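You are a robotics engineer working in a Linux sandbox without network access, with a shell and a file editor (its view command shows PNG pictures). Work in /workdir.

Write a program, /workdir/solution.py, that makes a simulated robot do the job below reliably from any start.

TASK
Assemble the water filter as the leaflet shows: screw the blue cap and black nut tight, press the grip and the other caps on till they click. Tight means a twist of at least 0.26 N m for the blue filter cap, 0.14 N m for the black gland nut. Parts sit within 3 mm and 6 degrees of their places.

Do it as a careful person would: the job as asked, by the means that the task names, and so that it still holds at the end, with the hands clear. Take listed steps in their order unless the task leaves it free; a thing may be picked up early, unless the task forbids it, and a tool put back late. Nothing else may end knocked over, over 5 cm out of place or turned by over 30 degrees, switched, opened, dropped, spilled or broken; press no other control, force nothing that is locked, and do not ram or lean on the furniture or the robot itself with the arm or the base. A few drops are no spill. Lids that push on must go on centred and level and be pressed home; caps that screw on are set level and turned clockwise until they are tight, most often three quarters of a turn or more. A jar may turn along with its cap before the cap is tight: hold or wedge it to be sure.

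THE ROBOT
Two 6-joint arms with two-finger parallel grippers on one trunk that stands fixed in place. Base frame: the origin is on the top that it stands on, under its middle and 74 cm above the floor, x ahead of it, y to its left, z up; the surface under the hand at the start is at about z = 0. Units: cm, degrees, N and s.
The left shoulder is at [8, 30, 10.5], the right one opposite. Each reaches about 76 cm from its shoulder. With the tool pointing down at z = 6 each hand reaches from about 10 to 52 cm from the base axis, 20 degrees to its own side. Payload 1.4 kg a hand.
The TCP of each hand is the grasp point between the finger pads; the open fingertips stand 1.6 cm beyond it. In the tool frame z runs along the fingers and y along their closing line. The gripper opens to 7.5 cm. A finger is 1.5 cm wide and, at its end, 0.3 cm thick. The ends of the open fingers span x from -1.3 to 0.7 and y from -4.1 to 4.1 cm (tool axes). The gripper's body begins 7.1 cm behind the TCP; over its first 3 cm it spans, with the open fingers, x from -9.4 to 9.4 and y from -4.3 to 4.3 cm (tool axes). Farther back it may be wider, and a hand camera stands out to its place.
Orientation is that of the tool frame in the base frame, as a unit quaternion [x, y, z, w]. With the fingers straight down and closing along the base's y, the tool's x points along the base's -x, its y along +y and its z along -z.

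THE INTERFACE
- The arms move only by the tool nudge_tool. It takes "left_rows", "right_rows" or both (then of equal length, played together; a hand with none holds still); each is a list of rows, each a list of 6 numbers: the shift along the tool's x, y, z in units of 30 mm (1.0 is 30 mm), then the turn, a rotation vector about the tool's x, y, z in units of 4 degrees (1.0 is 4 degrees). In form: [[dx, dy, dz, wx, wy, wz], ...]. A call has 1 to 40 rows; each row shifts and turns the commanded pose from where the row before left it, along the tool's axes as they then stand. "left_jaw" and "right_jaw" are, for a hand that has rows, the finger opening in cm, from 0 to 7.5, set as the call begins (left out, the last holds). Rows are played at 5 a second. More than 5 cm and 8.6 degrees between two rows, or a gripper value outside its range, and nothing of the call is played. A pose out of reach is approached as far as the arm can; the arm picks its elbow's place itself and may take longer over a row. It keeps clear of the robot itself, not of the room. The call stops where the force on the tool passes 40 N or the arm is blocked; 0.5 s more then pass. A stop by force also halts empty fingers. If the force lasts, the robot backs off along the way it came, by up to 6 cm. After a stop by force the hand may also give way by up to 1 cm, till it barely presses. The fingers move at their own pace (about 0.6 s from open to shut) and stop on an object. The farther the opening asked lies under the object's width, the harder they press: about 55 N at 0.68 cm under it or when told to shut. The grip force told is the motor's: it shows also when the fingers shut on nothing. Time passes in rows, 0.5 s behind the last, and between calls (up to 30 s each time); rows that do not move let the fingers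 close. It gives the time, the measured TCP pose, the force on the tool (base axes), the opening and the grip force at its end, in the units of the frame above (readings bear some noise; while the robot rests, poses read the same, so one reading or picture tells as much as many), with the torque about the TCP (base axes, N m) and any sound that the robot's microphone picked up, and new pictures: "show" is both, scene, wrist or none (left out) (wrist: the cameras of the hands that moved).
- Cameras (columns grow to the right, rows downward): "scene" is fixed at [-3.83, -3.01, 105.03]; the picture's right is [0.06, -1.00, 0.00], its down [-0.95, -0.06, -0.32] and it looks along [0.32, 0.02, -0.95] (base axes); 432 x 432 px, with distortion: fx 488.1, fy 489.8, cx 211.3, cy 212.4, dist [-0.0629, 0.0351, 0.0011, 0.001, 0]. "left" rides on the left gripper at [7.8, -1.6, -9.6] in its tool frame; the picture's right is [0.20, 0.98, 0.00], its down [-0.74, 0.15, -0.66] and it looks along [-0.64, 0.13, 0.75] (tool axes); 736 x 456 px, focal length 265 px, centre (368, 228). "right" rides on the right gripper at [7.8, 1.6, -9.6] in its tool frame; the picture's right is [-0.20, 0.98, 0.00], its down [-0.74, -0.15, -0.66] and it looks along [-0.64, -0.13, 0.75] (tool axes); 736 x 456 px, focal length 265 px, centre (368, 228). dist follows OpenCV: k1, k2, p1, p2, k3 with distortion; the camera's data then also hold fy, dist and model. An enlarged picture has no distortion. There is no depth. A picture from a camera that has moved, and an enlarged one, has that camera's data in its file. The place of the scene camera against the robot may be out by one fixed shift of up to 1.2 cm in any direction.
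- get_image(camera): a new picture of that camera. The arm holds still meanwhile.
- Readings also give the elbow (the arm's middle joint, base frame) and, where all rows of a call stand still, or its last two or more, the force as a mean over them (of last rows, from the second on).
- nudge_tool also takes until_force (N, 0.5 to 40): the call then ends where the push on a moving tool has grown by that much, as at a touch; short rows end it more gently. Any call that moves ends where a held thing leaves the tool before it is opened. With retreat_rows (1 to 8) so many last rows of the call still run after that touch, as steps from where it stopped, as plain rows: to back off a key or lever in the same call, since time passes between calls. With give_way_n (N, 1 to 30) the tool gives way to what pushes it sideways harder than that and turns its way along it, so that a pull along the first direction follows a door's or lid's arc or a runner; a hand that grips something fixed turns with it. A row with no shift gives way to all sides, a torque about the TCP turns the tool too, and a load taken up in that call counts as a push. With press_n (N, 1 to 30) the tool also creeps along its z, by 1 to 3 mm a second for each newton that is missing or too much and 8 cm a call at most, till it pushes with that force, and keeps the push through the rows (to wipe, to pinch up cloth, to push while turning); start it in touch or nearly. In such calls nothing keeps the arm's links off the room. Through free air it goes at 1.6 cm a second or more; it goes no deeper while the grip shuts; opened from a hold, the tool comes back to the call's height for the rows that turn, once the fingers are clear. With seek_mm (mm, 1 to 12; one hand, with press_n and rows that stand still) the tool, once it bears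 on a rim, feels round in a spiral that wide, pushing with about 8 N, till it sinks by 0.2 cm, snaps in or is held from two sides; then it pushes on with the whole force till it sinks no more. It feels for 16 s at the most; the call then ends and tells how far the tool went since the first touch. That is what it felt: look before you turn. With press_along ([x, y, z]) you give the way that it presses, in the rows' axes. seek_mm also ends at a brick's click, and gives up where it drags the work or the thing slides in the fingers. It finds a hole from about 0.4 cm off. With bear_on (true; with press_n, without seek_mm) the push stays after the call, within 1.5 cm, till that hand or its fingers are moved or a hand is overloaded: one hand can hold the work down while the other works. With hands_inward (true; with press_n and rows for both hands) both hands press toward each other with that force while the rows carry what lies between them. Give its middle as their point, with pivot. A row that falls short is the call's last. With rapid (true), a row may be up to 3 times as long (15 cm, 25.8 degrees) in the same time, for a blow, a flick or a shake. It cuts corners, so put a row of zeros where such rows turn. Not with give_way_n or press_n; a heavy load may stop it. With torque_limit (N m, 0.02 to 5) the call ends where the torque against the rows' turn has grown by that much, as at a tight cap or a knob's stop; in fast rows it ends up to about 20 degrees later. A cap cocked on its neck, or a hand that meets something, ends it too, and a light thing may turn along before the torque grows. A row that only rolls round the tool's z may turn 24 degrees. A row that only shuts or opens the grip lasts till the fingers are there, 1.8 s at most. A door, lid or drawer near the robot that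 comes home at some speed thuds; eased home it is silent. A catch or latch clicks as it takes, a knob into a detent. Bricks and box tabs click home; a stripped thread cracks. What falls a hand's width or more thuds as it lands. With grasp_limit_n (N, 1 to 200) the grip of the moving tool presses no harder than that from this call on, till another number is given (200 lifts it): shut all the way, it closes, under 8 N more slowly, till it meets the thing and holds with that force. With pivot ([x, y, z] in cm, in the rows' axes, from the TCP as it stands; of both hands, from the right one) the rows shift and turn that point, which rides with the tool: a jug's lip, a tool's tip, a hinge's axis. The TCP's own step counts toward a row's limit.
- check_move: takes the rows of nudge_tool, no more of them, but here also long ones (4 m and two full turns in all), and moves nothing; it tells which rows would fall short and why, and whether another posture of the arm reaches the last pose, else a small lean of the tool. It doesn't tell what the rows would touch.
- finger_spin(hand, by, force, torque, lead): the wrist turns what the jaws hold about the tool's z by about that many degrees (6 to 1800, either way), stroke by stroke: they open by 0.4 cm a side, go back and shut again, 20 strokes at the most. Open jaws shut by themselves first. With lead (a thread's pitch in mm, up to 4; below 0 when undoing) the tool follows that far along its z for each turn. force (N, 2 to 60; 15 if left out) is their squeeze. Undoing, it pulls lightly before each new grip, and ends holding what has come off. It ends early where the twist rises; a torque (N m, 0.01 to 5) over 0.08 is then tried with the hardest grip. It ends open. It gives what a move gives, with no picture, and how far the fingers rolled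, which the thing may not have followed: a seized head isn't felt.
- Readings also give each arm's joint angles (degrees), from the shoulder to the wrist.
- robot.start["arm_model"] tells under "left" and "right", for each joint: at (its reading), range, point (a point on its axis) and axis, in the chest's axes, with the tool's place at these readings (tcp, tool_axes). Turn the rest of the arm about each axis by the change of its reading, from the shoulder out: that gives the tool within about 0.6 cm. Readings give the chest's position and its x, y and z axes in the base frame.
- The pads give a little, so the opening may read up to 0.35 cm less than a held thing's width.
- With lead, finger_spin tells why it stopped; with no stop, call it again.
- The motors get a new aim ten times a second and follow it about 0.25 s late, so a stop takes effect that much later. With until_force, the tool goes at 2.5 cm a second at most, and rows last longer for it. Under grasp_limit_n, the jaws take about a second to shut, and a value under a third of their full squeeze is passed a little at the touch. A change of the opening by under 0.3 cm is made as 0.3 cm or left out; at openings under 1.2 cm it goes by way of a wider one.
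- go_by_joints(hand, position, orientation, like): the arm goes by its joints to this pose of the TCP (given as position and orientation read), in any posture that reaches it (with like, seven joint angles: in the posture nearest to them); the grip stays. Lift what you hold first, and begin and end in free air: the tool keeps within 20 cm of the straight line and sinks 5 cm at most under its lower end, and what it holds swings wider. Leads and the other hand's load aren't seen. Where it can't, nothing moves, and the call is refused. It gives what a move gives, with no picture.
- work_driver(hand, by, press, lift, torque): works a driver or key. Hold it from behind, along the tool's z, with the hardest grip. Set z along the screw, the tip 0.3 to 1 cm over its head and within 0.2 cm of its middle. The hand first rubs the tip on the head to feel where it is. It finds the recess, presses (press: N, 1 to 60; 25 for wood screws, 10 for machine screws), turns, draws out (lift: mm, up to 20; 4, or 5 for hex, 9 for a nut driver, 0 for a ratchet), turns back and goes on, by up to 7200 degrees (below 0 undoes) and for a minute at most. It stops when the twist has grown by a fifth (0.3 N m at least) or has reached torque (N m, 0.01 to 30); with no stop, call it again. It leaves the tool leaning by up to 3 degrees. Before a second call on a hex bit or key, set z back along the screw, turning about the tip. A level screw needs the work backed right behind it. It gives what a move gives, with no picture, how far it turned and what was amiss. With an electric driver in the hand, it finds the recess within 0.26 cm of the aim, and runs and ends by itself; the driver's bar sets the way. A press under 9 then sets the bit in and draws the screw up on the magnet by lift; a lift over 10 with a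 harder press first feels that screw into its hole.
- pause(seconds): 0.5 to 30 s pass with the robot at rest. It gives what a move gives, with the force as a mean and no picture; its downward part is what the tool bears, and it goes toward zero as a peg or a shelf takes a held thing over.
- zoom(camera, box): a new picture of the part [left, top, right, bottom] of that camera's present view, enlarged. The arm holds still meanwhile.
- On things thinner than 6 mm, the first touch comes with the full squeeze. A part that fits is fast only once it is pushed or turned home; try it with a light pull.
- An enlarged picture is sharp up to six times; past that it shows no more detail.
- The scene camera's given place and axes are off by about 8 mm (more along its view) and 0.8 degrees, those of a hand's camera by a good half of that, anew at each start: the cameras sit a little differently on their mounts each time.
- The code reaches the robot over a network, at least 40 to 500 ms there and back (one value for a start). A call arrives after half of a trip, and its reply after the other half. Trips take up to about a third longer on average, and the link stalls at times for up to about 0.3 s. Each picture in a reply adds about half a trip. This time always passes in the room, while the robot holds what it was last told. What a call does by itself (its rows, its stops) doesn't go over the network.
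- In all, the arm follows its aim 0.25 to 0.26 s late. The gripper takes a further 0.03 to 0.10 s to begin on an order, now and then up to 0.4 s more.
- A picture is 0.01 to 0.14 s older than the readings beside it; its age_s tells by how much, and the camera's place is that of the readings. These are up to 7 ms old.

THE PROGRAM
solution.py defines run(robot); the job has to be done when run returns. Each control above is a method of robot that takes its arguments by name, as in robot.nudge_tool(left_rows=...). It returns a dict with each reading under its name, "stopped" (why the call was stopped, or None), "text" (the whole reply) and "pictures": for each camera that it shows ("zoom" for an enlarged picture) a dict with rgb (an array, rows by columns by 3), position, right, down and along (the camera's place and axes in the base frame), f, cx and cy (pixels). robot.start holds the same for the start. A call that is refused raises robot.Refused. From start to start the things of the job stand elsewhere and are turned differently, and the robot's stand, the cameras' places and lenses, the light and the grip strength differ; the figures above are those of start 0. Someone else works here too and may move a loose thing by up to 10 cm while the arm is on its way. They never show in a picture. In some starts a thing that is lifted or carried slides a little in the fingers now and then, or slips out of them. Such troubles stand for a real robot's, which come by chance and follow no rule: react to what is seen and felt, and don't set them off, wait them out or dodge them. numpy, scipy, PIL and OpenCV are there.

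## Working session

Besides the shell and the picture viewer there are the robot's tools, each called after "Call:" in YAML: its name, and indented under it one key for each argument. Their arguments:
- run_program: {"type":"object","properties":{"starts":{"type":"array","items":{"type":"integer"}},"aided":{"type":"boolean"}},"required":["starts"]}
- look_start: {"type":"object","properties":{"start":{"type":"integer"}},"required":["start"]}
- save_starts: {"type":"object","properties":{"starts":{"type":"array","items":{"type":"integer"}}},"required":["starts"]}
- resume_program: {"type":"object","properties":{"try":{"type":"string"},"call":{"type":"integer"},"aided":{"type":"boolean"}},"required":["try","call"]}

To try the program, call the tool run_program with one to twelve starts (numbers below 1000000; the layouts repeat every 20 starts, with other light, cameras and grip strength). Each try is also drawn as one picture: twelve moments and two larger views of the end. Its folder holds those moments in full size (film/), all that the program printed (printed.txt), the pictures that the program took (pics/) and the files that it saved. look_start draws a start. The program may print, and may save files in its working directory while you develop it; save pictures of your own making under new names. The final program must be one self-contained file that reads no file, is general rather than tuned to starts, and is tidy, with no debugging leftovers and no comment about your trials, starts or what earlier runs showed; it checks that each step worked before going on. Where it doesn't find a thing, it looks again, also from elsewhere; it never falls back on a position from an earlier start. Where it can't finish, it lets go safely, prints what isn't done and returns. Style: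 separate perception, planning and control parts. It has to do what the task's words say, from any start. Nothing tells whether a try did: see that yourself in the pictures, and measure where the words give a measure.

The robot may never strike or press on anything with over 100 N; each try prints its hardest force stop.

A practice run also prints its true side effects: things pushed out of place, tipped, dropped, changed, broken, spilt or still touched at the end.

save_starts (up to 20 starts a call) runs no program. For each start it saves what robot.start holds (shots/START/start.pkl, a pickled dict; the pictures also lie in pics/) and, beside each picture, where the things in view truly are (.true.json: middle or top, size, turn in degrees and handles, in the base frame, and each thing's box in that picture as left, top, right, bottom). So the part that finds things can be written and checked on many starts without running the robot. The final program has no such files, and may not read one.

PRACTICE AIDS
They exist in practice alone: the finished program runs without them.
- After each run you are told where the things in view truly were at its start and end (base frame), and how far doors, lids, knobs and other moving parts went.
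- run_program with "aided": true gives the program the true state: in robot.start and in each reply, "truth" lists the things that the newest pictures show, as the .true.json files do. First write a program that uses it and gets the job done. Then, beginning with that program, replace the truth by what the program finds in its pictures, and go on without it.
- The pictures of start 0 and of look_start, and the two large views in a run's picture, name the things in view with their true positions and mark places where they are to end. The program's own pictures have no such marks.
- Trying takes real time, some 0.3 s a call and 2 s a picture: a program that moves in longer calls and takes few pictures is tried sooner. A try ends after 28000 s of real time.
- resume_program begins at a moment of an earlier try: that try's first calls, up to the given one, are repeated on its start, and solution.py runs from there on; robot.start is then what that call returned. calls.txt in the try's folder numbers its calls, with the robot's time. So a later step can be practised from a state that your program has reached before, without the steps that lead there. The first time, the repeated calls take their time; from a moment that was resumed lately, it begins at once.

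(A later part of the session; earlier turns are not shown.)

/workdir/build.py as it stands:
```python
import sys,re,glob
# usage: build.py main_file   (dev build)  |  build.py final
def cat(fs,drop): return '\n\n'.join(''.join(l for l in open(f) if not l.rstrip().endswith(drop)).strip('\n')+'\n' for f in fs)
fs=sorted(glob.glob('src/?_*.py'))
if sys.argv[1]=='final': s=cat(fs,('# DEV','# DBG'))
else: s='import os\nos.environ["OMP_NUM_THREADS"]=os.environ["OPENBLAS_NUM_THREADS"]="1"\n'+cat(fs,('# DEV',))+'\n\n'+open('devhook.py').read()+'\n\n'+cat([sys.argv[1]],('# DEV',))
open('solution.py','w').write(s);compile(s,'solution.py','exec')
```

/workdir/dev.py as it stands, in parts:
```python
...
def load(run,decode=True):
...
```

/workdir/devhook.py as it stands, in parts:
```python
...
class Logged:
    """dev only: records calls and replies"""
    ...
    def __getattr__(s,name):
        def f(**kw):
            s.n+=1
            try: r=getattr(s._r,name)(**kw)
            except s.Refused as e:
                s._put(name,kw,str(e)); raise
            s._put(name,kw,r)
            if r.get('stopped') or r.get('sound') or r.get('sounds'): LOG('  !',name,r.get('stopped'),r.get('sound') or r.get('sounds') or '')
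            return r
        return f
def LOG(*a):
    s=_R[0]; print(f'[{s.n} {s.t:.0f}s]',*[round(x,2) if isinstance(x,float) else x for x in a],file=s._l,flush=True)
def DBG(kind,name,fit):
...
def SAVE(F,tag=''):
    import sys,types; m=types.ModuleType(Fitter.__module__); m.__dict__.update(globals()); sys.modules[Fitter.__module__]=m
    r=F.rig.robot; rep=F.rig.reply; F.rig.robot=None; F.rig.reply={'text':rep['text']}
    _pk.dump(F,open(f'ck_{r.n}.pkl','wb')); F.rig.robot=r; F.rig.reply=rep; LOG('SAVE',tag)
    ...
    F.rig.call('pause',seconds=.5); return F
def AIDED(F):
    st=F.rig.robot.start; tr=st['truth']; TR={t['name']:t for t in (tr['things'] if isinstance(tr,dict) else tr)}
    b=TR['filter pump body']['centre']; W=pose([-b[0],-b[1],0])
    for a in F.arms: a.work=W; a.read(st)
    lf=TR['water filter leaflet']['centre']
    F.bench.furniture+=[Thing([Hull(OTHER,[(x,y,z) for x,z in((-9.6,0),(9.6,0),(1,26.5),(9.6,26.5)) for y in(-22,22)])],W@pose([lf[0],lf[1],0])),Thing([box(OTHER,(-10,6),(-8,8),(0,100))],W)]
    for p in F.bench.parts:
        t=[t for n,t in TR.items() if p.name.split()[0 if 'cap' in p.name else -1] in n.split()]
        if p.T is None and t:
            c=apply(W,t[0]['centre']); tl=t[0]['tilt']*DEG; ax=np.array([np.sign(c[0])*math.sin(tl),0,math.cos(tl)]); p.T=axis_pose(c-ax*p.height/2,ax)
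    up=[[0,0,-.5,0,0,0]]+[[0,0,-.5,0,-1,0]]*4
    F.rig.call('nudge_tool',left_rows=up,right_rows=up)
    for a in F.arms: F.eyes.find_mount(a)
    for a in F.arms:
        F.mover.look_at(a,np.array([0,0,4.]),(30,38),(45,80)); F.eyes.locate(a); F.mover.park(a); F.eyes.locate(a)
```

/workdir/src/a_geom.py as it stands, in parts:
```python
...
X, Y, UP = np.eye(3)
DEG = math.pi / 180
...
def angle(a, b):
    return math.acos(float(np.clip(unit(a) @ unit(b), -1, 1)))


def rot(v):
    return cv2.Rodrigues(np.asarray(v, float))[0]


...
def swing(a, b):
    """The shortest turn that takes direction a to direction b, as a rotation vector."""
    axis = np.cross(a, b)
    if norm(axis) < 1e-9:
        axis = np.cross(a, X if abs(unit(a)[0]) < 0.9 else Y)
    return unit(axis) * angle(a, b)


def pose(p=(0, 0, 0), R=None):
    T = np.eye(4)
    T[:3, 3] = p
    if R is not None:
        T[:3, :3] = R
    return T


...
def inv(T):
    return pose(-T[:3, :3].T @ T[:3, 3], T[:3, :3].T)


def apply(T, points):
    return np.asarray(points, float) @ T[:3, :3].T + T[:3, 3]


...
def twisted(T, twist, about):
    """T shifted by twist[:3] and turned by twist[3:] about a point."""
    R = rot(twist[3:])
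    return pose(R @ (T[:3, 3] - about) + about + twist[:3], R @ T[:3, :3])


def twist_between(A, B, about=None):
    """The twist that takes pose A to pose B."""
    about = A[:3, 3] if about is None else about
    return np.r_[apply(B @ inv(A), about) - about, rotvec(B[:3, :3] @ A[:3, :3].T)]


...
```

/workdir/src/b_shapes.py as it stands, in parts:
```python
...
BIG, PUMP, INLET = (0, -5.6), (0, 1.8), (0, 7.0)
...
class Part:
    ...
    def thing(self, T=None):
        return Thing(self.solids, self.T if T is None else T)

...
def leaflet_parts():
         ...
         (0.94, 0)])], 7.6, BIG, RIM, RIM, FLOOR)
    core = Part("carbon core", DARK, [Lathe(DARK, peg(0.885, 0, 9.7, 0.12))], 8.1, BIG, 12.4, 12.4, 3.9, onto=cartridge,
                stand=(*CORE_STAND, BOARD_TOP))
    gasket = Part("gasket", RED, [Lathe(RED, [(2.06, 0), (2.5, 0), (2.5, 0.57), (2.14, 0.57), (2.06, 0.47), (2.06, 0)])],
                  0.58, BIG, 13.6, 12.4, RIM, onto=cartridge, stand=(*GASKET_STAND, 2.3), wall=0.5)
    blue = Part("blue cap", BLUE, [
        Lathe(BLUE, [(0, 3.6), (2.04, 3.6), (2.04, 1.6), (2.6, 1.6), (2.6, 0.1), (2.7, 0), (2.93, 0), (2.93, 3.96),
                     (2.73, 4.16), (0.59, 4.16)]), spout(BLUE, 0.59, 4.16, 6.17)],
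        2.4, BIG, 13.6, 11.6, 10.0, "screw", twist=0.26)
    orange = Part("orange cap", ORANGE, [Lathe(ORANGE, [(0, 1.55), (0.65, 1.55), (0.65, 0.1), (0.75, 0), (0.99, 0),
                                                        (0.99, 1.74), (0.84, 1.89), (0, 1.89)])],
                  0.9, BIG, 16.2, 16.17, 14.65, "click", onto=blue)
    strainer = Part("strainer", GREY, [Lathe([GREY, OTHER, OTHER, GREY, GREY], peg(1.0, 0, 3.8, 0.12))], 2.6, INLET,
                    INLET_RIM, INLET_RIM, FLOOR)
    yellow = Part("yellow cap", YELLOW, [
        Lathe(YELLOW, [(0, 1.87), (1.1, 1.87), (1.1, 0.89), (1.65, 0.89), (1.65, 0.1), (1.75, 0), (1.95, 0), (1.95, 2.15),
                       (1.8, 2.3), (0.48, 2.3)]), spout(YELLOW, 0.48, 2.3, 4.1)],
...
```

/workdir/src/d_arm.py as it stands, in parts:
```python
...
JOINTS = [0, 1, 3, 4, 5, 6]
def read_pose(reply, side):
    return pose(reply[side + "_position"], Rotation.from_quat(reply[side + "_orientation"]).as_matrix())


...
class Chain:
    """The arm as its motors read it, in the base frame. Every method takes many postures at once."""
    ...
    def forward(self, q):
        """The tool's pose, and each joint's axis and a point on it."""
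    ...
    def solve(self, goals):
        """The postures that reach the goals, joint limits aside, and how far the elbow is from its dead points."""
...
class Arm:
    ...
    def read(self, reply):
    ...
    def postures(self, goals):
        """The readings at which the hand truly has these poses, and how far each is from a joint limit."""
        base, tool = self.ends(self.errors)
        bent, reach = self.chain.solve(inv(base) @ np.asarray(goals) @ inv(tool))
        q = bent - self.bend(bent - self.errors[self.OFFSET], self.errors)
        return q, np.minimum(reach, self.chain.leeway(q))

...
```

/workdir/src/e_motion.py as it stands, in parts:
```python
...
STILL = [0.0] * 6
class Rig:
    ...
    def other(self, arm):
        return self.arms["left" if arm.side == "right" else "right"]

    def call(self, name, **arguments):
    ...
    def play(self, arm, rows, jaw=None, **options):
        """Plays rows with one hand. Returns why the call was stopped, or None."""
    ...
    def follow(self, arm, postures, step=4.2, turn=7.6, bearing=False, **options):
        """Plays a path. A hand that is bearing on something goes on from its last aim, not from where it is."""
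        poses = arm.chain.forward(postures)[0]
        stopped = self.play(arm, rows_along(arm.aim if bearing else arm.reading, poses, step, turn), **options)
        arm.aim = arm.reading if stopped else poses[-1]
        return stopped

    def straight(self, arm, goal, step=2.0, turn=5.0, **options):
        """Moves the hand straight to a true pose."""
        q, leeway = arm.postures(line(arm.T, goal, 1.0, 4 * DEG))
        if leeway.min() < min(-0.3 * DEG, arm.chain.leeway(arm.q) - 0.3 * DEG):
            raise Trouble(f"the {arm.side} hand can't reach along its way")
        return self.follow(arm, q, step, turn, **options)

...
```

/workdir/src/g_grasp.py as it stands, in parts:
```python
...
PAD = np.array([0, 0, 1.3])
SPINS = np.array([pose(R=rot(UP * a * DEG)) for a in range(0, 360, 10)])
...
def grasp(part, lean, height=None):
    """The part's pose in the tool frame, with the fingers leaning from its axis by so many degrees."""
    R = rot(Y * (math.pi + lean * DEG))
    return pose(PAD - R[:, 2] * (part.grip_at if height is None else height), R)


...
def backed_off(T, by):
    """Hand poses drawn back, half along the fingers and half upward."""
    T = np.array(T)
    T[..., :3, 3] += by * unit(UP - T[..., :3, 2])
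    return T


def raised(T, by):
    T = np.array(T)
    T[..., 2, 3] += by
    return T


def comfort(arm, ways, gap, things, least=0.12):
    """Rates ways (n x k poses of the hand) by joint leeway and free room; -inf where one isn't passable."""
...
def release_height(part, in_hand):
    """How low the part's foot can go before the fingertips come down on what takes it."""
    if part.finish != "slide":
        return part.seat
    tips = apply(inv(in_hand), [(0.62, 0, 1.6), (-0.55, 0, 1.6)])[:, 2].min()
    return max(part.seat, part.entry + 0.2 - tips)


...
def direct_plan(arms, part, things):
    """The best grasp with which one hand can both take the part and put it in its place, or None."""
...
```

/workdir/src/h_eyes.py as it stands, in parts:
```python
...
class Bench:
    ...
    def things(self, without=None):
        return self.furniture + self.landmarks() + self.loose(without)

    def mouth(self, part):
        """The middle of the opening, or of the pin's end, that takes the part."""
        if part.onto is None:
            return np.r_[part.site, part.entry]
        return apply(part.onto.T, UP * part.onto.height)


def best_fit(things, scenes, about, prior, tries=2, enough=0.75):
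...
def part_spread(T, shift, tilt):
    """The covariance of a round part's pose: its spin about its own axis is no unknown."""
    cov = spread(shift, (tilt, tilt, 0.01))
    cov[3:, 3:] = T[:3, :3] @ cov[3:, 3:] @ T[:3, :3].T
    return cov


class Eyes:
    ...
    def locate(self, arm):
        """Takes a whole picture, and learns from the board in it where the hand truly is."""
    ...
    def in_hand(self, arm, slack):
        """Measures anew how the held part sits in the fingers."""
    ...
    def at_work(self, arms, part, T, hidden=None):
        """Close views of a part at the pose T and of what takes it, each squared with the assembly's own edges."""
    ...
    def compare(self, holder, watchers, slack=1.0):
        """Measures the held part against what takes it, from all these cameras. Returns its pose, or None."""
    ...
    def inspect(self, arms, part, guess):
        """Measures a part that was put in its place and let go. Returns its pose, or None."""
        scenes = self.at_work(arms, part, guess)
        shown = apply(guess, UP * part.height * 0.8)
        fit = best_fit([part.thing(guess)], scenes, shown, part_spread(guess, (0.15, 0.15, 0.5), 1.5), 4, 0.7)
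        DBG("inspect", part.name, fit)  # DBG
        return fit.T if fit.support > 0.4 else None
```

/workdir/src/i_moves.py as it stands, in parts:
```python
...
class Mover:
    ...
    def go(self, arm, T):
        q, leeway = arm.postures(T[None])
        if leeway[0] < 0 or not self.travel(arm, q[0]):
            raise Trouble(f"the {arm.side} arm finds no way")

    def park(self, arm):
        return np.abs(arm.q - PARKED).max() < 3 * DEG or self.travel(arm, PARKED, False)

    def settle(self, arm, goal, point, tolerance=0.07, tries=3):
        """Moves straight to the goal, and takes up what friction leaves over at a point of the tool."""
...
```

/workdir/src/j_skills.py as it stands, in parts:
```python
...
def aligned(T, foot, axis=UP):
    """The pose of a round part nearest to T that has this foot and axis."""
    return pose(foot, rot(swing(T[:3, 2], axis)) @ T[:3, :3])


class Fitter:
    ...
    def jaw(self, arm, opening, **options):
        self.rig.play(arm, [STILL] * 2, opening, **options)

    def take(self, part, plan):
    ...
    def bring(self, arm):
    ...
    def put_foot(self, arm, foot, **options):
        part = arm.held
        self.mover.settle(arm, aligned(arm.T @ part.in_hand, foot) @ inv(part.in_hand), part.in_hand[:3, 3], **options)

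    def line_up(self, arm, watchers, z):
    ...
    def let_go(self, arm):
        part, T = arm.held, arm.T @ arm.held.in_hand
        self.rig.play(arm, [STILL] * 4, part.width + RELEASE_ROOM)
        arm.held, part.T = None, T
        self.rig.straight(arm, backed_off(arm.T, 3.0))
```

```bash
cd /workdir && ls start0/pics shots/3/pics; python - <<'E'
import pickle
s=pickle.load(open('shots/3/start.pkl','rb')); print(s.keys()); print({k:{a:(b.shape if hasattr(b,'shape') else b) for a,b in v.items()} for k,v in s['pictures'].items()})
E
cat tr.py dev.py mont.py
```

```text
shots/3/pics:
000_left.json
000_left.png
000_left.true.json
000_right.json
000_right.png
000_right.true.json
000_scene.json
000_scene.png
000_scene.true.json

start0/pics:
000_left.json
000_left.png
000_right.json
000_right.png
000_scene.json
000_scene.png
dict_keys(['stopped', 'text', 'time', 'left_position', 'left_orientation', 'left_force', 'left_torque', 'left_finger_gap', 'left_finger_force', 'left_joint angles', 'left_elbow', 'right_position', 'right_orientation', 'right_force', 'right_torque', 'right_finger_gap', 'right_finger_force', 'right_joint angles', 'right_elbow', 'chest position', 'chest axes', 'pictures', 'arm_model'])
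{'scene': {'position': (3,), 'right': (3,), 'down': (3,), 'along': (3,), 'f': 542.5, 'cx': 211.3, 'cy': 212.4, 'fy': 544.4, 'dist': (5,), 'model': 'radial', 'age_s': 0.021, 'rgb': (432, 432, 3)}, 'right': {'position': (3,), 'right': (3,), 'down': (3,), 'along': (3,), 'f': 265.0, 'cx': 368.0, 'cy': 228.0, 'age_s': 0.024, 'rgb': (456, 736, 3)}, 'left': {'position': (3,), 'right': (3,), 'down': (3,), 'along': (3,), 'f': 265.0, 'cx': 368.0, 'cy': 228.0, 'age_s': 0.03, 'rgb': (456, 736, 3)}}
import json
def truth(s):
    T={}
    for c in ('scene','left','right'):
        for t in json.load(open(f'shots/{s}/pics/000_{c}.true.json'))['things']: T.setdefault(t['name'],t)
    return T
import pickle,cv2,numpy as np,time
from mont import mont
from src.a_geom import *
from src.c_vision import *
np.set_printoptions(precision=2,suppress=True,linewidth=200)
def camT(p):
    R=np.c_[p['right'],p['down'],p['along']];return pose(p['position'],Rotation.from_matrix(R).as_matrix())
def toolT(r,s): return pose(r[s+'_position'],Rotation.from_quat(r[s+'_orientation']).as_matrix())
def draw(view,things,others=[],k=1,gamma=1,im=None,col=None,crop=False):
    if im is None:
        im=view.rgb[:,:,::-1]
        im=cv2.resize((255*(im/255.)**gamma).astype(np.uint8),None,fx=k,fy=k,interpolation=cv2.INTER_CUBIC)
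    o=Outline(view,things,others,np.zeros(3),4.0)
    if len(o):
        miss,clear=o.measure(1.0)
        for p,m,c in zip(o.pixels,miss,clear):
            q=((p+.5)*k-.5)*16
            cv2.circle(im,(int(q[0]),int(q[1])),14,col or ((0,255,0) if abs(m)<1.2 and c>.15 else (255,0,255)),-1,cv2.LINE_AA,4)
        if crop:
            lo=np.maximum(o.pixels.min(0)-12,0)*k;hi=(o.pixels.max(0)+12)*k
            im=im[int(lo[1]):int(hi[1]),int(lo[0]):int(hi[0])]
    return im
PAL=np.array([(0,0,0),(60,140,60),(90,160,200),(128,128,128),(30,30,30),(255,60,0),(0,0,255),(0,128,255),(0,255,255),(200,230,230)],np.uint8)
from src.e_motion import *
def load(run,decode=True):
    out=[];f=open(f'/workdir/runs/{run}/log.stream','rb')
    while True:
        try: n,kw,r=pickle.load(f)
        except Exception: return out
        if isinstance(r,dict) and decode:
            for p in r['pictures'].values(): p['rgb']=cv2.imdecode(p['rgb'],1)
        out.append((n,kw,r))
import cv2,numpy as np,sys
def mont(ims,cols,out=None,scale=1):
    ims=[cv2.imread(i) if isinstance(i,str) else i for i in ims]
    if scale!=1: ims=[cv2.resize(i,None,fx=scale,fy=scale,interpolation=cv2.INTER_CUBIC if scale>1 else cv2.INTER_AREA) for i in ims]
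    h=max(i.shape[0] for i in ims);w=max(i.shape[1] for i in ims)
    rows=(len(ims)+cols-1)//cols
    M=np.zeros((rows*h,cols*w,3),np.uint8)
    for k,i in enumerate(ims):
        if i.ndim==2: i=np.dstack([i]*3)
        M[k//cols*h:k//cols*h+i.shape[0],k%cols*w:k%cols*w+i.shape[1]]=i
    if out: cv2.imwrite(out,M)
    return M
if __name__=='__main__':
    mont(sys.argv[4:],int(sys.argv[2]),sys.argv[1],float(sys.argv[3]))
```

```bash
cd /workdir && cat > t11.py <<'E'
from dev import *
import pickle
st=pickle.load(open('shots/1/start.pkl','rb')); ch=Chain(st,'right')
D=[]
for run in('014_start1','015_start1','016_start1'):
    L=load(run,False); prev=None
    for n,kw,r in L:
        if not isinstance(r,dict) or 'right_position' not in r: continue
        T=read_pose(r,'right'); q=np.radians(np.array(r['right_joint angles'])[JOINTS]); _,ax,pt=ch.forward(q[None])
        tau=np.cross(ax[0],T[:3,3]-pt[0])@np.array(r['right_force'])/100+ax[0]@np.array(r['right_torque'])
        q=ch.solve(T[None])[0][0]
        if prev is not None and n=='nudge_tool' and 'right_rows' in kw and not r['stopped']:
            T0,q0,tau0=prev
            A=ch.forward((q0-tau0/np.array([80,80,80,30,10,10]))[None])[0][0]; qa0=ch.solve(A[None])[0][0]
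            for row in kw['right_rows']: A=A@pose(np.array(row[:3])*3,rot(np.array(row[3:])*4*DEG))
            qa=ch.solve(A[None])[0][0]
            if np.abs(qa-q0).max()<.5: D.append((((qa-q)-(qa0-q0)),tau-tau0))
        prev=(T,q,tau)
D=np.array(D); print(D.shape)
for j in range(6):
    x,y=D[:,0,j],D[:,1,j]; print(j,'K',-(x@y)/(x@x),-(y@y)/(x@y),'corr',np.corrcoef(x,y)[0,1],'std tau',y.std())
E
python t11.py
```

```text
(110, 2, 6)
0 K -46.22053752002821 -452.5847473626686 corr 0.32253533038461196 std tau 0.2959371050658993
1 K 81.28245460480852 876.2305255761163 corr -0.3070082522832374 std tau 0.989081465675509
2 K -39.54735072445202 -2246.9131216375213 corr 0.13748012578428803 std tau 1.624460284975328
3 K 32.87511951186075 1288.247114623768 corr -0.1584934813906645 std tau 1.0201443718382324
4 K 12.03036891872273 156.2609699848222 corr -0.26818712458678046 std tau 0.13690338906073304
5 K 5.876350224953381 47.16133018465274 corr -0.3351191928945368 std tau 0.15721250030464573
```

```bash
cd /workdir && python - <<'E'
s=open('src/b_shapes.py').read()
s=s.replace("2.4, BIG, 13.6, 11.6, 10.0","2.4, BIG, 13.6, 12.3, 10.05")
open('src/b_shapes.py','w').write(s)
s=open('devhook.py').read()
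s=s.replace("""            if r.get('stopped') or r.get('sound') or r.get('sounds'): LOG('  !',name,r.get('stopped'),r.get('sound') or r.get('sounds') or '')
""","""            odd={k:v for k,v in r.items() if not k.startswith(('left','right','chest')) and k not in('text','time','pictures','truth') and v is not None}
            if odd: LOG('  !',name,odd)
""")
s=s.replace("def AIDED(F):","START=int(_os.getcwd().split('start')[-1]) if 'start' in _os.getcwd() else 0\ndef AIDED(F):")
open('devhook.py','w').write(s)
E
cat > m4.py <<'E'
def arc(hand,c,deg,rise=0): return np.array([twisted(hand,np.r_[0,0,rise*a/deg,0,0,a*DEG],c) for a in np.linspace(0,deg,int(abs(deg)/3)+2)[1:]])
def stroke(arm,part,things,axis):
    best=None
    for lean in range(0,41,5):
        g=grasp(part,lean); hands=pose(axis)@SPINS@inv(g)
        sc=comfort(arm,np.stack([hands,raised(hands,-.4)],1),part.width+1.0,things,.05)>-np.inf
        for k in range(36):
            n=0
            while n<36 and sc[(k-n)%36]: n+=1
            if best is None or n-abs(lean-10)/15>best[0]: best=(n-abs(lean-10)/15,n,lean,k,g)
    return best
def do(F,part,limit):
    rig=F.rig; SAVE(F,part.name)
    plan=direct_plan(F.arms,part,F.bench.things(part)); arm=plan.arm; LOG('PLAN',part.name,arm.side,angle(plan.in_hand[:3,2],-UP)/DEG)
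    F.take(part,plan); W=F.bring(arm)
    m=F.bench.mouth(part); LOG('mouth',m)
    F.line_up(arm,W,max(part.entry,m[2])+.4); SAVE(F,'lined')
    low=release_height(part,part.in_hand)
    if part.finish=='slide':
        for z in (max(low,part.entry-.6),low):
            F.put_foot(arm,np.r_[m[:2],z],tries=1)
        T=F.eyes.compare(arm,W,.7); LOG('down',z,None if T is None else (T[:3,3]-np.r_[m[:2],z],swing(UP,T[:3,2])/DEG))
    else:
        xy=m[:2]; z=part.entry+.2
        if part.name=='black nut':
            F.put_foot(arm,np.r_[xy,14.2],tries=1); F.eyes.compare(arm,W,.7); xy=part.site; z=11.3
        if part.name=='blue cap': z=11.3
        F.put_foot(arm,np.r_[xy,z],tries=2); F.eyes.compare(arm,W,.7); H=aligned(arm.T@part.in_hand,np.r_[xy,z])@inv(part.in_hand)
        for k in range(1,16):
            hand=raised(H,-.25*k); st=rig.follow(arm,arm.postures(hand[None])[0],bearing=True); rig.call('pause',seconds=.5)
            lag=twist_between(arm.T,hand,apply(arm.T,PAD)); qa=arm.chain.solve(arm.aim[None])[0][0]
            LOG('press',round(z-.25*k,2),'z',(arm.T@part.in_hand)[2,3],'lag',lag[:3],lag[3:]/DEG,'F',arm.force,arm.torque,'dq',(qa-arm.q)/DEG)
            if st or arm.force[2]>limit: break
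        T=F.eyes.compare(arm,W,1); LOG('down',None if T is None else (T[:3,3],swing(UP,T[:3,2])/DEG))
        rig.follow(arm,arm.postures(raised(arm.T,.1)[None])[0],bearing=True)
    F.let_go(arm); guess=aligned(part.T,np.r_[part.site,part.seat]) if part.finish=='slide' else part.T
    if part.name=='piston':
        fit=best_fit([part.thing(guess)],F.eyes.at_work([arm]+W,part,guess),apply(guess,UP*3),part_spread(guess,(.1,.1,.8),3),4); DBG('inspect','piston',fit); T=fit.T
    elif part.name=='valve ball': T=None
    else: T=F.eyes.inspect([arm]+W,part,guess)
    LOG('seated',None if T is None else (T[:3,3],swing(UP,T[:3,2])/DEG))
    part.T=T if T is not None else pose((*part.site,part.seat))
    if part.name=='black nut':
        SAVE(F,'screw'); things=F.bench.things(part); c=np.r_[part.site,part.T[2,3]]
        B=[(stroke(a,part,things,c),a) for a in F.arms]; LOG([b[:4] for b,a in B]); (_,n,lean,k,g),arm=max(B,key=lambda b:b[0][0])
        hand=pose(c)@SPINS[k]@inv(g); span=10*(n-1); F.mover.park(rig.other(arm))
        F.mover.go(arm,backed_off(hand,4)); F.jaw(arm,part.width+1); F.eyes.locate(arm); F.mover.settle(arm,hand,PAD,.1)
        for s in range(14):
            rig.play(arm,[STILL]*3,0); hand=raised(arm.T,-.15); hand=aligned(hand@g,np.r_[part.site,(hand@g)[2,3]])@inv(g)
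            P=arc(hand,c,-span,-.26*span/360); st=rig.follow(arm,arm.postures(P)[0],2,5,bearing=True,torque_limit=.2)
            tq=lambda:(arm.torque+np.cross(arm.T[:3,3]-c,arm.force)/100)[2]
            LOG('stroke',s,arm.gap,st,'turned',twist_between(hand,arm.T)[5]/DEG,'tq',tq(),arm.force,(arm.T@g)[:3,3])
            if st:
                hand=arm.T
                for k in range(8):
                    hand=arc(hand,c,-3)[-1]; rig.follow(arm,arm.postures(hand[None])[0],bearing=True); LOG('tight',tq(),twist_between(hand,arm.T)[5]/DEG)
                    if tq()>1: break
                if tq()>.3: rig.follow(arm,arm.postures(arm.T[None])[0],bearing=True); break
            rig.play(arm,[STILL]*2,part.width+1); back=-twist_between(pose(c)@SPINS[k]@inv(g),arm.T)[5]/DEG%360
            rig.follow(arm,arm.postures(arc(arm.T,c,back))[0],4,8)
        rig.play(arm,[STILL]*2,part.width+1); rig.straight(arm,backed_off(arm.T,3))
        T=F.eyes.inspect([arm],part,pose((*part.site,part.seat))); LOG('nut',None if T is None else T[:3,3])
        part.T=T if T is not None else pose((*part.site,part.seat))
        p=F.bench.parts[8]; p.T=pose((*p.site,p.T[2,3]))
    part.done=True
def run(robot):
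    F=Fitter(Logged(robot)); AIDED(F); P=F.bench.parts
    for k,lim in ([(5,0),(6,36)] if START<20 else [(7,0),(8,0),(9,9),(10,36)] if START<40 else [(3,9),(4,36)]): do(F,P[k],lim)
E
python build.py m4.py
```

```text
(no output)
```

Call:
run_program:
  starts: [1,21,25,41]
  aided: true

```text
start 1: the program ran to its end; ended at 130 s after 102 calls; force stops 1, the hardest at 42 N; side effects: none; picture: runs/017_start1/film.png
truly, at the start (base frame, cm): cream ceramic cartridge middle [38.4, -14.5, 6.1], turned -30.0 degrees; black carbon core middle [42.8, -27.0, 6.4], turned -90.0 degrees; red gasket middle [30.8, -18.0, 2.6], turned -90.0 degrees; mesh strainer middle [23.0, 13.2, 1.9], turned 7.0 degrees; steel valve ball middle [29.8, 15.0, 3.1], turned -90.0 degrees; pump piston middle [42.8, 16.0, 7.1], turned -90.0 degrees; blue filter cap middle [20.8, -18.7, 3.1], turned 159.0 degrees; orange dust cap middle [46.8, -32.9, 2.5], turned 134.0 degrees; yellow inlet cap middle [28.6, 35.2, 3.6], turned 121.0 degrees; black gland nut middle [27.0, 27.8, 2.4], turned 47.0 degrees; red palm grip middle [46.2, 23.9, 2.7], turned -68.0 degrees; filter pump body middle [33.8, -1.0, 6.3], turned -90.0 degrees; water filter leaflet middle [60.6, -7.3, 13.3], turned -87.0 degrees; water filter board middle [36.8, -1.0, 1.8], turned -90.0 degrees; green hiking shorts middle [22.9, -69.3, 3.3], its own corners (two of the hem, then the upper outer ends) [[18.1, -68.3, 0.1], [18.7, -80.0, 0.1], [29.6, -81.4, 0.5], [32.2, -66.5, 0.3]], the middle of its top edge [25.0, -76.9, 0.1], 19% lying open
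truly, at the end (base frame, cm): cream ceramic cartridge middle [38.4, -14.5, 6.1], turned -30.0 degrees; black carbon core middle [42.8, -27.0, 6.4], turned -90.0 degrees; red gasket middle [30.8, -18.0, 2.6], turned -90.0 degrees; mesh strainer middle [19.1, 11.2, 1.0], turned 100.0 degrees; steel valve ball middle [29.8, 15.0, 3.1], turned -90.0 degrees; pump piston middle [42.8, 16.0, 7.1], turned -90.0 degrees; blue filter cap middle [20.8, -18.7, 3.1], turned 159.0 degrees; orange dust cap middle [46.8, -32.9, 2.5], turned 134.0 degrees; yellow inlet cap middle [33.8, 5.9, 7.4], turned 10.0 degrees; black gland nut middle [27.0, 27.8, 2.4], turned 47.0 degrees; red palm grip middle [46.2, 23.9, 2.7], turned -68.0 degrees; filter pump body middle [33.8, -1.1, 6.3], turned -90.0 degrees; water filter board middle [36.8, -1.0, 1.8], turned -90.0 degrees; water filter leaflet middle [60.6, -7.3, 13.3], turned -87.0 degrees

start 21: the program crashed; ended at 61 s after 46 calls; force stops 0; side effects: none; picture: runs/017_start21/film.png
truly, at the start (base frame, cm): cream ceramic cartridge middle [38.4, -14.5, 6.1], turned -30.0 degrees; black carbon core middle [42.8, -27.0, 6.4], turned -90.0 degrees; red gasket middle [30.8, -18.0, 2.6], turned -90.0 degrees; mesh strainer middle [23.0, 13.2, 1.9], turned 7.0 degrees; pump piston middle [42.8, 16.0, 7.1], turned -90.0 degrees; blue filter cap middle [20.8, -18.7, 3.1], turned 159.0 degrees; orange dust cap middle [46.8, -32.9, 2.5], turned 134.0 degrees; yellow inlet cap middle [28.6, 35.2, 3.6], turned 121.0 degrees; black gland nut middle [27.0, 27.8, 2.4], turned 47.0 degrees; red palm grip middle [46.2, 23.9, 2.7], turned -68.0 degrees; filter pump body middle [33.8, -1.0, 6.3], turned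 -90.0 degrees; water filter leaflet middle [60.6, -7.3, 13.3], turned -87.0 degrees; water filter board middle [36.8, -1.0, 1.8], turned -90.0 degrees; green hiking shorts middle [22.9, -69.3, 3.3], its own corners (two of the hem, then the upper outer ends) [[18.1, -68.3, 0.1], [18.7, -80.0, 0.1], [29.6, -81.4, 0.5], [32.2, -66.5, 0.3]], the middle of its top edge [25.0, -76.9, 0.1], 19% lying open
truly, at the end (base frame, cm): cream ceramic cartridge middle [47.9, -12.1, 3.3], turned 33.0 degrees; black carbon core middle [43.6, -30.7, 6.4], turned -85.0 degrees; red gasket middle [33.2, -23.2, 2.2], turned -77.0 degrees; steel valve ball middle [34.5, 27.5, 2.2], turned 158.0 degrees; pump piston middle [41.9, 12.2, 7.1], turned -84.0 degrees; blue filter cap middle [20.8, -18.7, 3.1], turned 159.0 degrees; yellow inlet cap middle [34.9, 30.3, 3.6], turned 126.0 degrees; black gland nut middle [31.8, 22.4, 2.4], turned 55.0 degrees; red palm grip middle [48.3, 21.3, 1.2], turned -54.0 degrees; filter pump body middle [33.5, -5.2, 6.3], turned -88.0 degrees; water filter board middle [36.6, -5.0, 1.8], turned -88.0 degrees; water filter leaflet middle [60.6, -7.3, 13.3], turned -87.0 degrees
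Traceback (most recent call last):
  File "solution.py", line 1513, in run
    for k,lim in ([(5,0),(6,36)] if START<20 else [(7,0),(8,0),(9,9),(10,36)] if START<40 else [(3,9),(4,36)]): do(F,P[k],lim)
                                                                                                                ~~^^^^^^^^^^^^
  File "solution.py", line 1460, in do
    F.take(part,plan); W=F.bring(arm)
    ~~~~~~^^^^^^^^^^^
  File "solution.py", line 1318, in take
    raise Trouble(f"the {part.name} isn't where it was")
<run_path>.Trouble: the piston isn't where it was

start 25: the program crashed; ended at 30 s after 23 calls; force stops 0; side effects: filter ball is still touched; picture: runs/017_start25/film.png
truly, at the start (base frame, cm): cream ceramic cartridge middle [46.4, -7.2, 6.1], turned 119.0 degrees; black carbon core middle [42.8, -42.0, 6.4], turned -90.0 degrees; red gasket middle [30.8, -33.0, 2.6], turned -90.0 degrees; mesh strainer middle [29.7, -3.4, 3.4], turned -162.0 degrees; steel valve ball middle [29.8, 0.0, 3.1], turned -90.0 degrees; pump piston middle [42.8, 1.0, 7.1], turned -90.0 degrees; blue filter cap middle [22.4, -22.2, 3.1], turned 30.0 degrees; orange dust cap middle [32.2, -57.2, 2.5], turned -136.0 degrees; yellow inlet cap middle [22.7, 1.7, 2.1], turned -17.0 degrees; black gland nut middle [46.4, 24.6, 2.4], turned -7.0 degrees; red palm grip middle [52.4, 10.4, 1.2], turned 160.0 degrees; filter pump body middle [33.8, -16.0, 6.3], turned -90.0 degrees; water filter board middle [36.8, -16.0, 1.8], turned -90.0 degrees; water filter leaflet middle [63.9, -15.8, 13.3], turned -93.0 degrees
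truly, at the end (base frame, cm): cream ceramic cartridge middle [46.4, -7.2, 6.1], turned 119.0 degrees; black carbon core middle [42.8, -42.0, 6.4], turned -90.0 degrees; mesh strainer middle [29.7, -3.4, 3.4], turned -162.0 degrees; steel valve ball middle [29.9, 0.0, 6.2], turned -90.0 degrees; pump piston middle [42.8, 1.0, 7.1], turned -90.0 degrees; blue filter cap middle [22.4, -22.2, 3.1], turned 30.0 degrees; orange dust cap middle [32.2, -57.2, 2.5], turned -136.0 degrees; yellow inlet cap middle [22.7, 1.7, 2.1], turned -17.0 degrees; black gland nut middle [46.4, 24.6, 2.4], turned -7.0 degrees; red palm grip middle [52.4, 10.4, 1.2], turned 160.0 degrees; filter pump body middle [33.8, -16.0, 6.3], turned -90.0 degrees; water filter board middle [36.8, -16.0, 1.8], turned -90.0 degrees; water filter leaflet middle [63.9, -15.8, 13.3], turned -93.0 degrees
Traceback (most recent call last):
  File "solution.py", line 1513, in run
    for k,lim in ([(5,0),(6,36)] if START<20 else [(7,0),(8,0),(9,9),(10,36)] if START<40 else [(3,9),(4,36)]): do(F,P[k],lim)
                                                                                                                ~~^^^^^^^^^^^^
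  File "solution.py", line 1460, in do
    F.take(part,plan); W=F.bring(arm)
                         ~~~~~~~^^^^^
  File "solution.py", line 1335, in bring
    raise Trouble(f"the {part.name} can't be put in as it is held")
<run_path>.Trouble: the valve ball can't be put in as it is held

start 41: the program ran to its end; ended at 167 s after 143 calls; force stops 0; side effects: none; picture: runs/017_start41/film.png
truly, at the start (base frame, cm): cream ceramic cartridge middle [38.4, -14.5, 6.1], turned -30.0 degrees; black carbon core middle [42.8, -27.0, 6.4], turned -90.0 degrees; red gasket middle [30.8, -18.0, 2.6], turned -90.0 degrees; mesh strainer middle [23.0, 13.2, 1.9], turned 7.0 degrees; pump piston middle [42.8, 16.0, 7.1], turned -90.0 degrees; blue filter cap middle [20.8, -18.7, 3.1], turned 159.0 degrees; orange dust cap middle [46.8, -32.9, 2.5], turned 134.0 degrees; yellow inlet cap middle [28.6, 35.2, 3.6], turned 121.0 degrees; black gland nut middle [27.0, 27.8, 2.4], turned 47.0 degrees; red palm grip middle [46.2, 23.9, 2.7], turned -68.0 degrees; filter pump body middle [33.8, -1.0, 6.3], turned -90.0 degrees; water filter leaflet middle [60.6, -7.3, 13.3], turned -87.0 degrees; water filter board middle [36.8, -1.0, 1.8], turned -90.0 degrees; green hiking shorts middle [22.9, -69.3, 3.3], its own corners (two of the hem, then the upper outer ends) [[18.1, -68.3, 0.1], [18.7, -80.0, 0.1], [29.6, -81.4, 0.5], [32.2, -66.5, 0.3]], the middle of its top edge [25.0, -76.9, 0.1], 19% lying open
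truly, at the end (base frame, cm): cream ceramic cartridge middle [38.4, -14.5, 6.1], turned -30.0 degrees; black carbon core middle [42.8, -27.0, 6.4], turned -90.0 degrees; red gasket middle [30.8, -18.0, 2.6], turned -90.0 degrees; mesh strainer middle [23.0, 13.2, 1.9], turned 7.0 degrees; steel valve ball middle [29.8, 15.0, 3.1], turned -90.0 degrees; pump piston middle [42.8, 16.0, 7.1], turned -90.0 degrees; blue filter cap middle [33.9, -6.5, 13.7], turned -109.0 degrees; orange dust cap middle [33.9, -6.5, 16.3], turned -107.0 degrees; yellow inlet cap middle [28.6, 35.2, 3.6], turned 121.0 degrees; black gland nut middle [27.0, 27.8, 2.4], turned 47.0 degrees; red palm grip middle [46.2, 23.9, 2.7], turned -68.0 degrees; filter pump body middle [33.9, -0.9, 6.3], turned -90.0 degrees; water filter board middle [36.8, -1.0, 1.8], turned -90.0 degrees; water filter leaflet middle [60.6, -7.3, 13.3], turned -87.0 degrees
```

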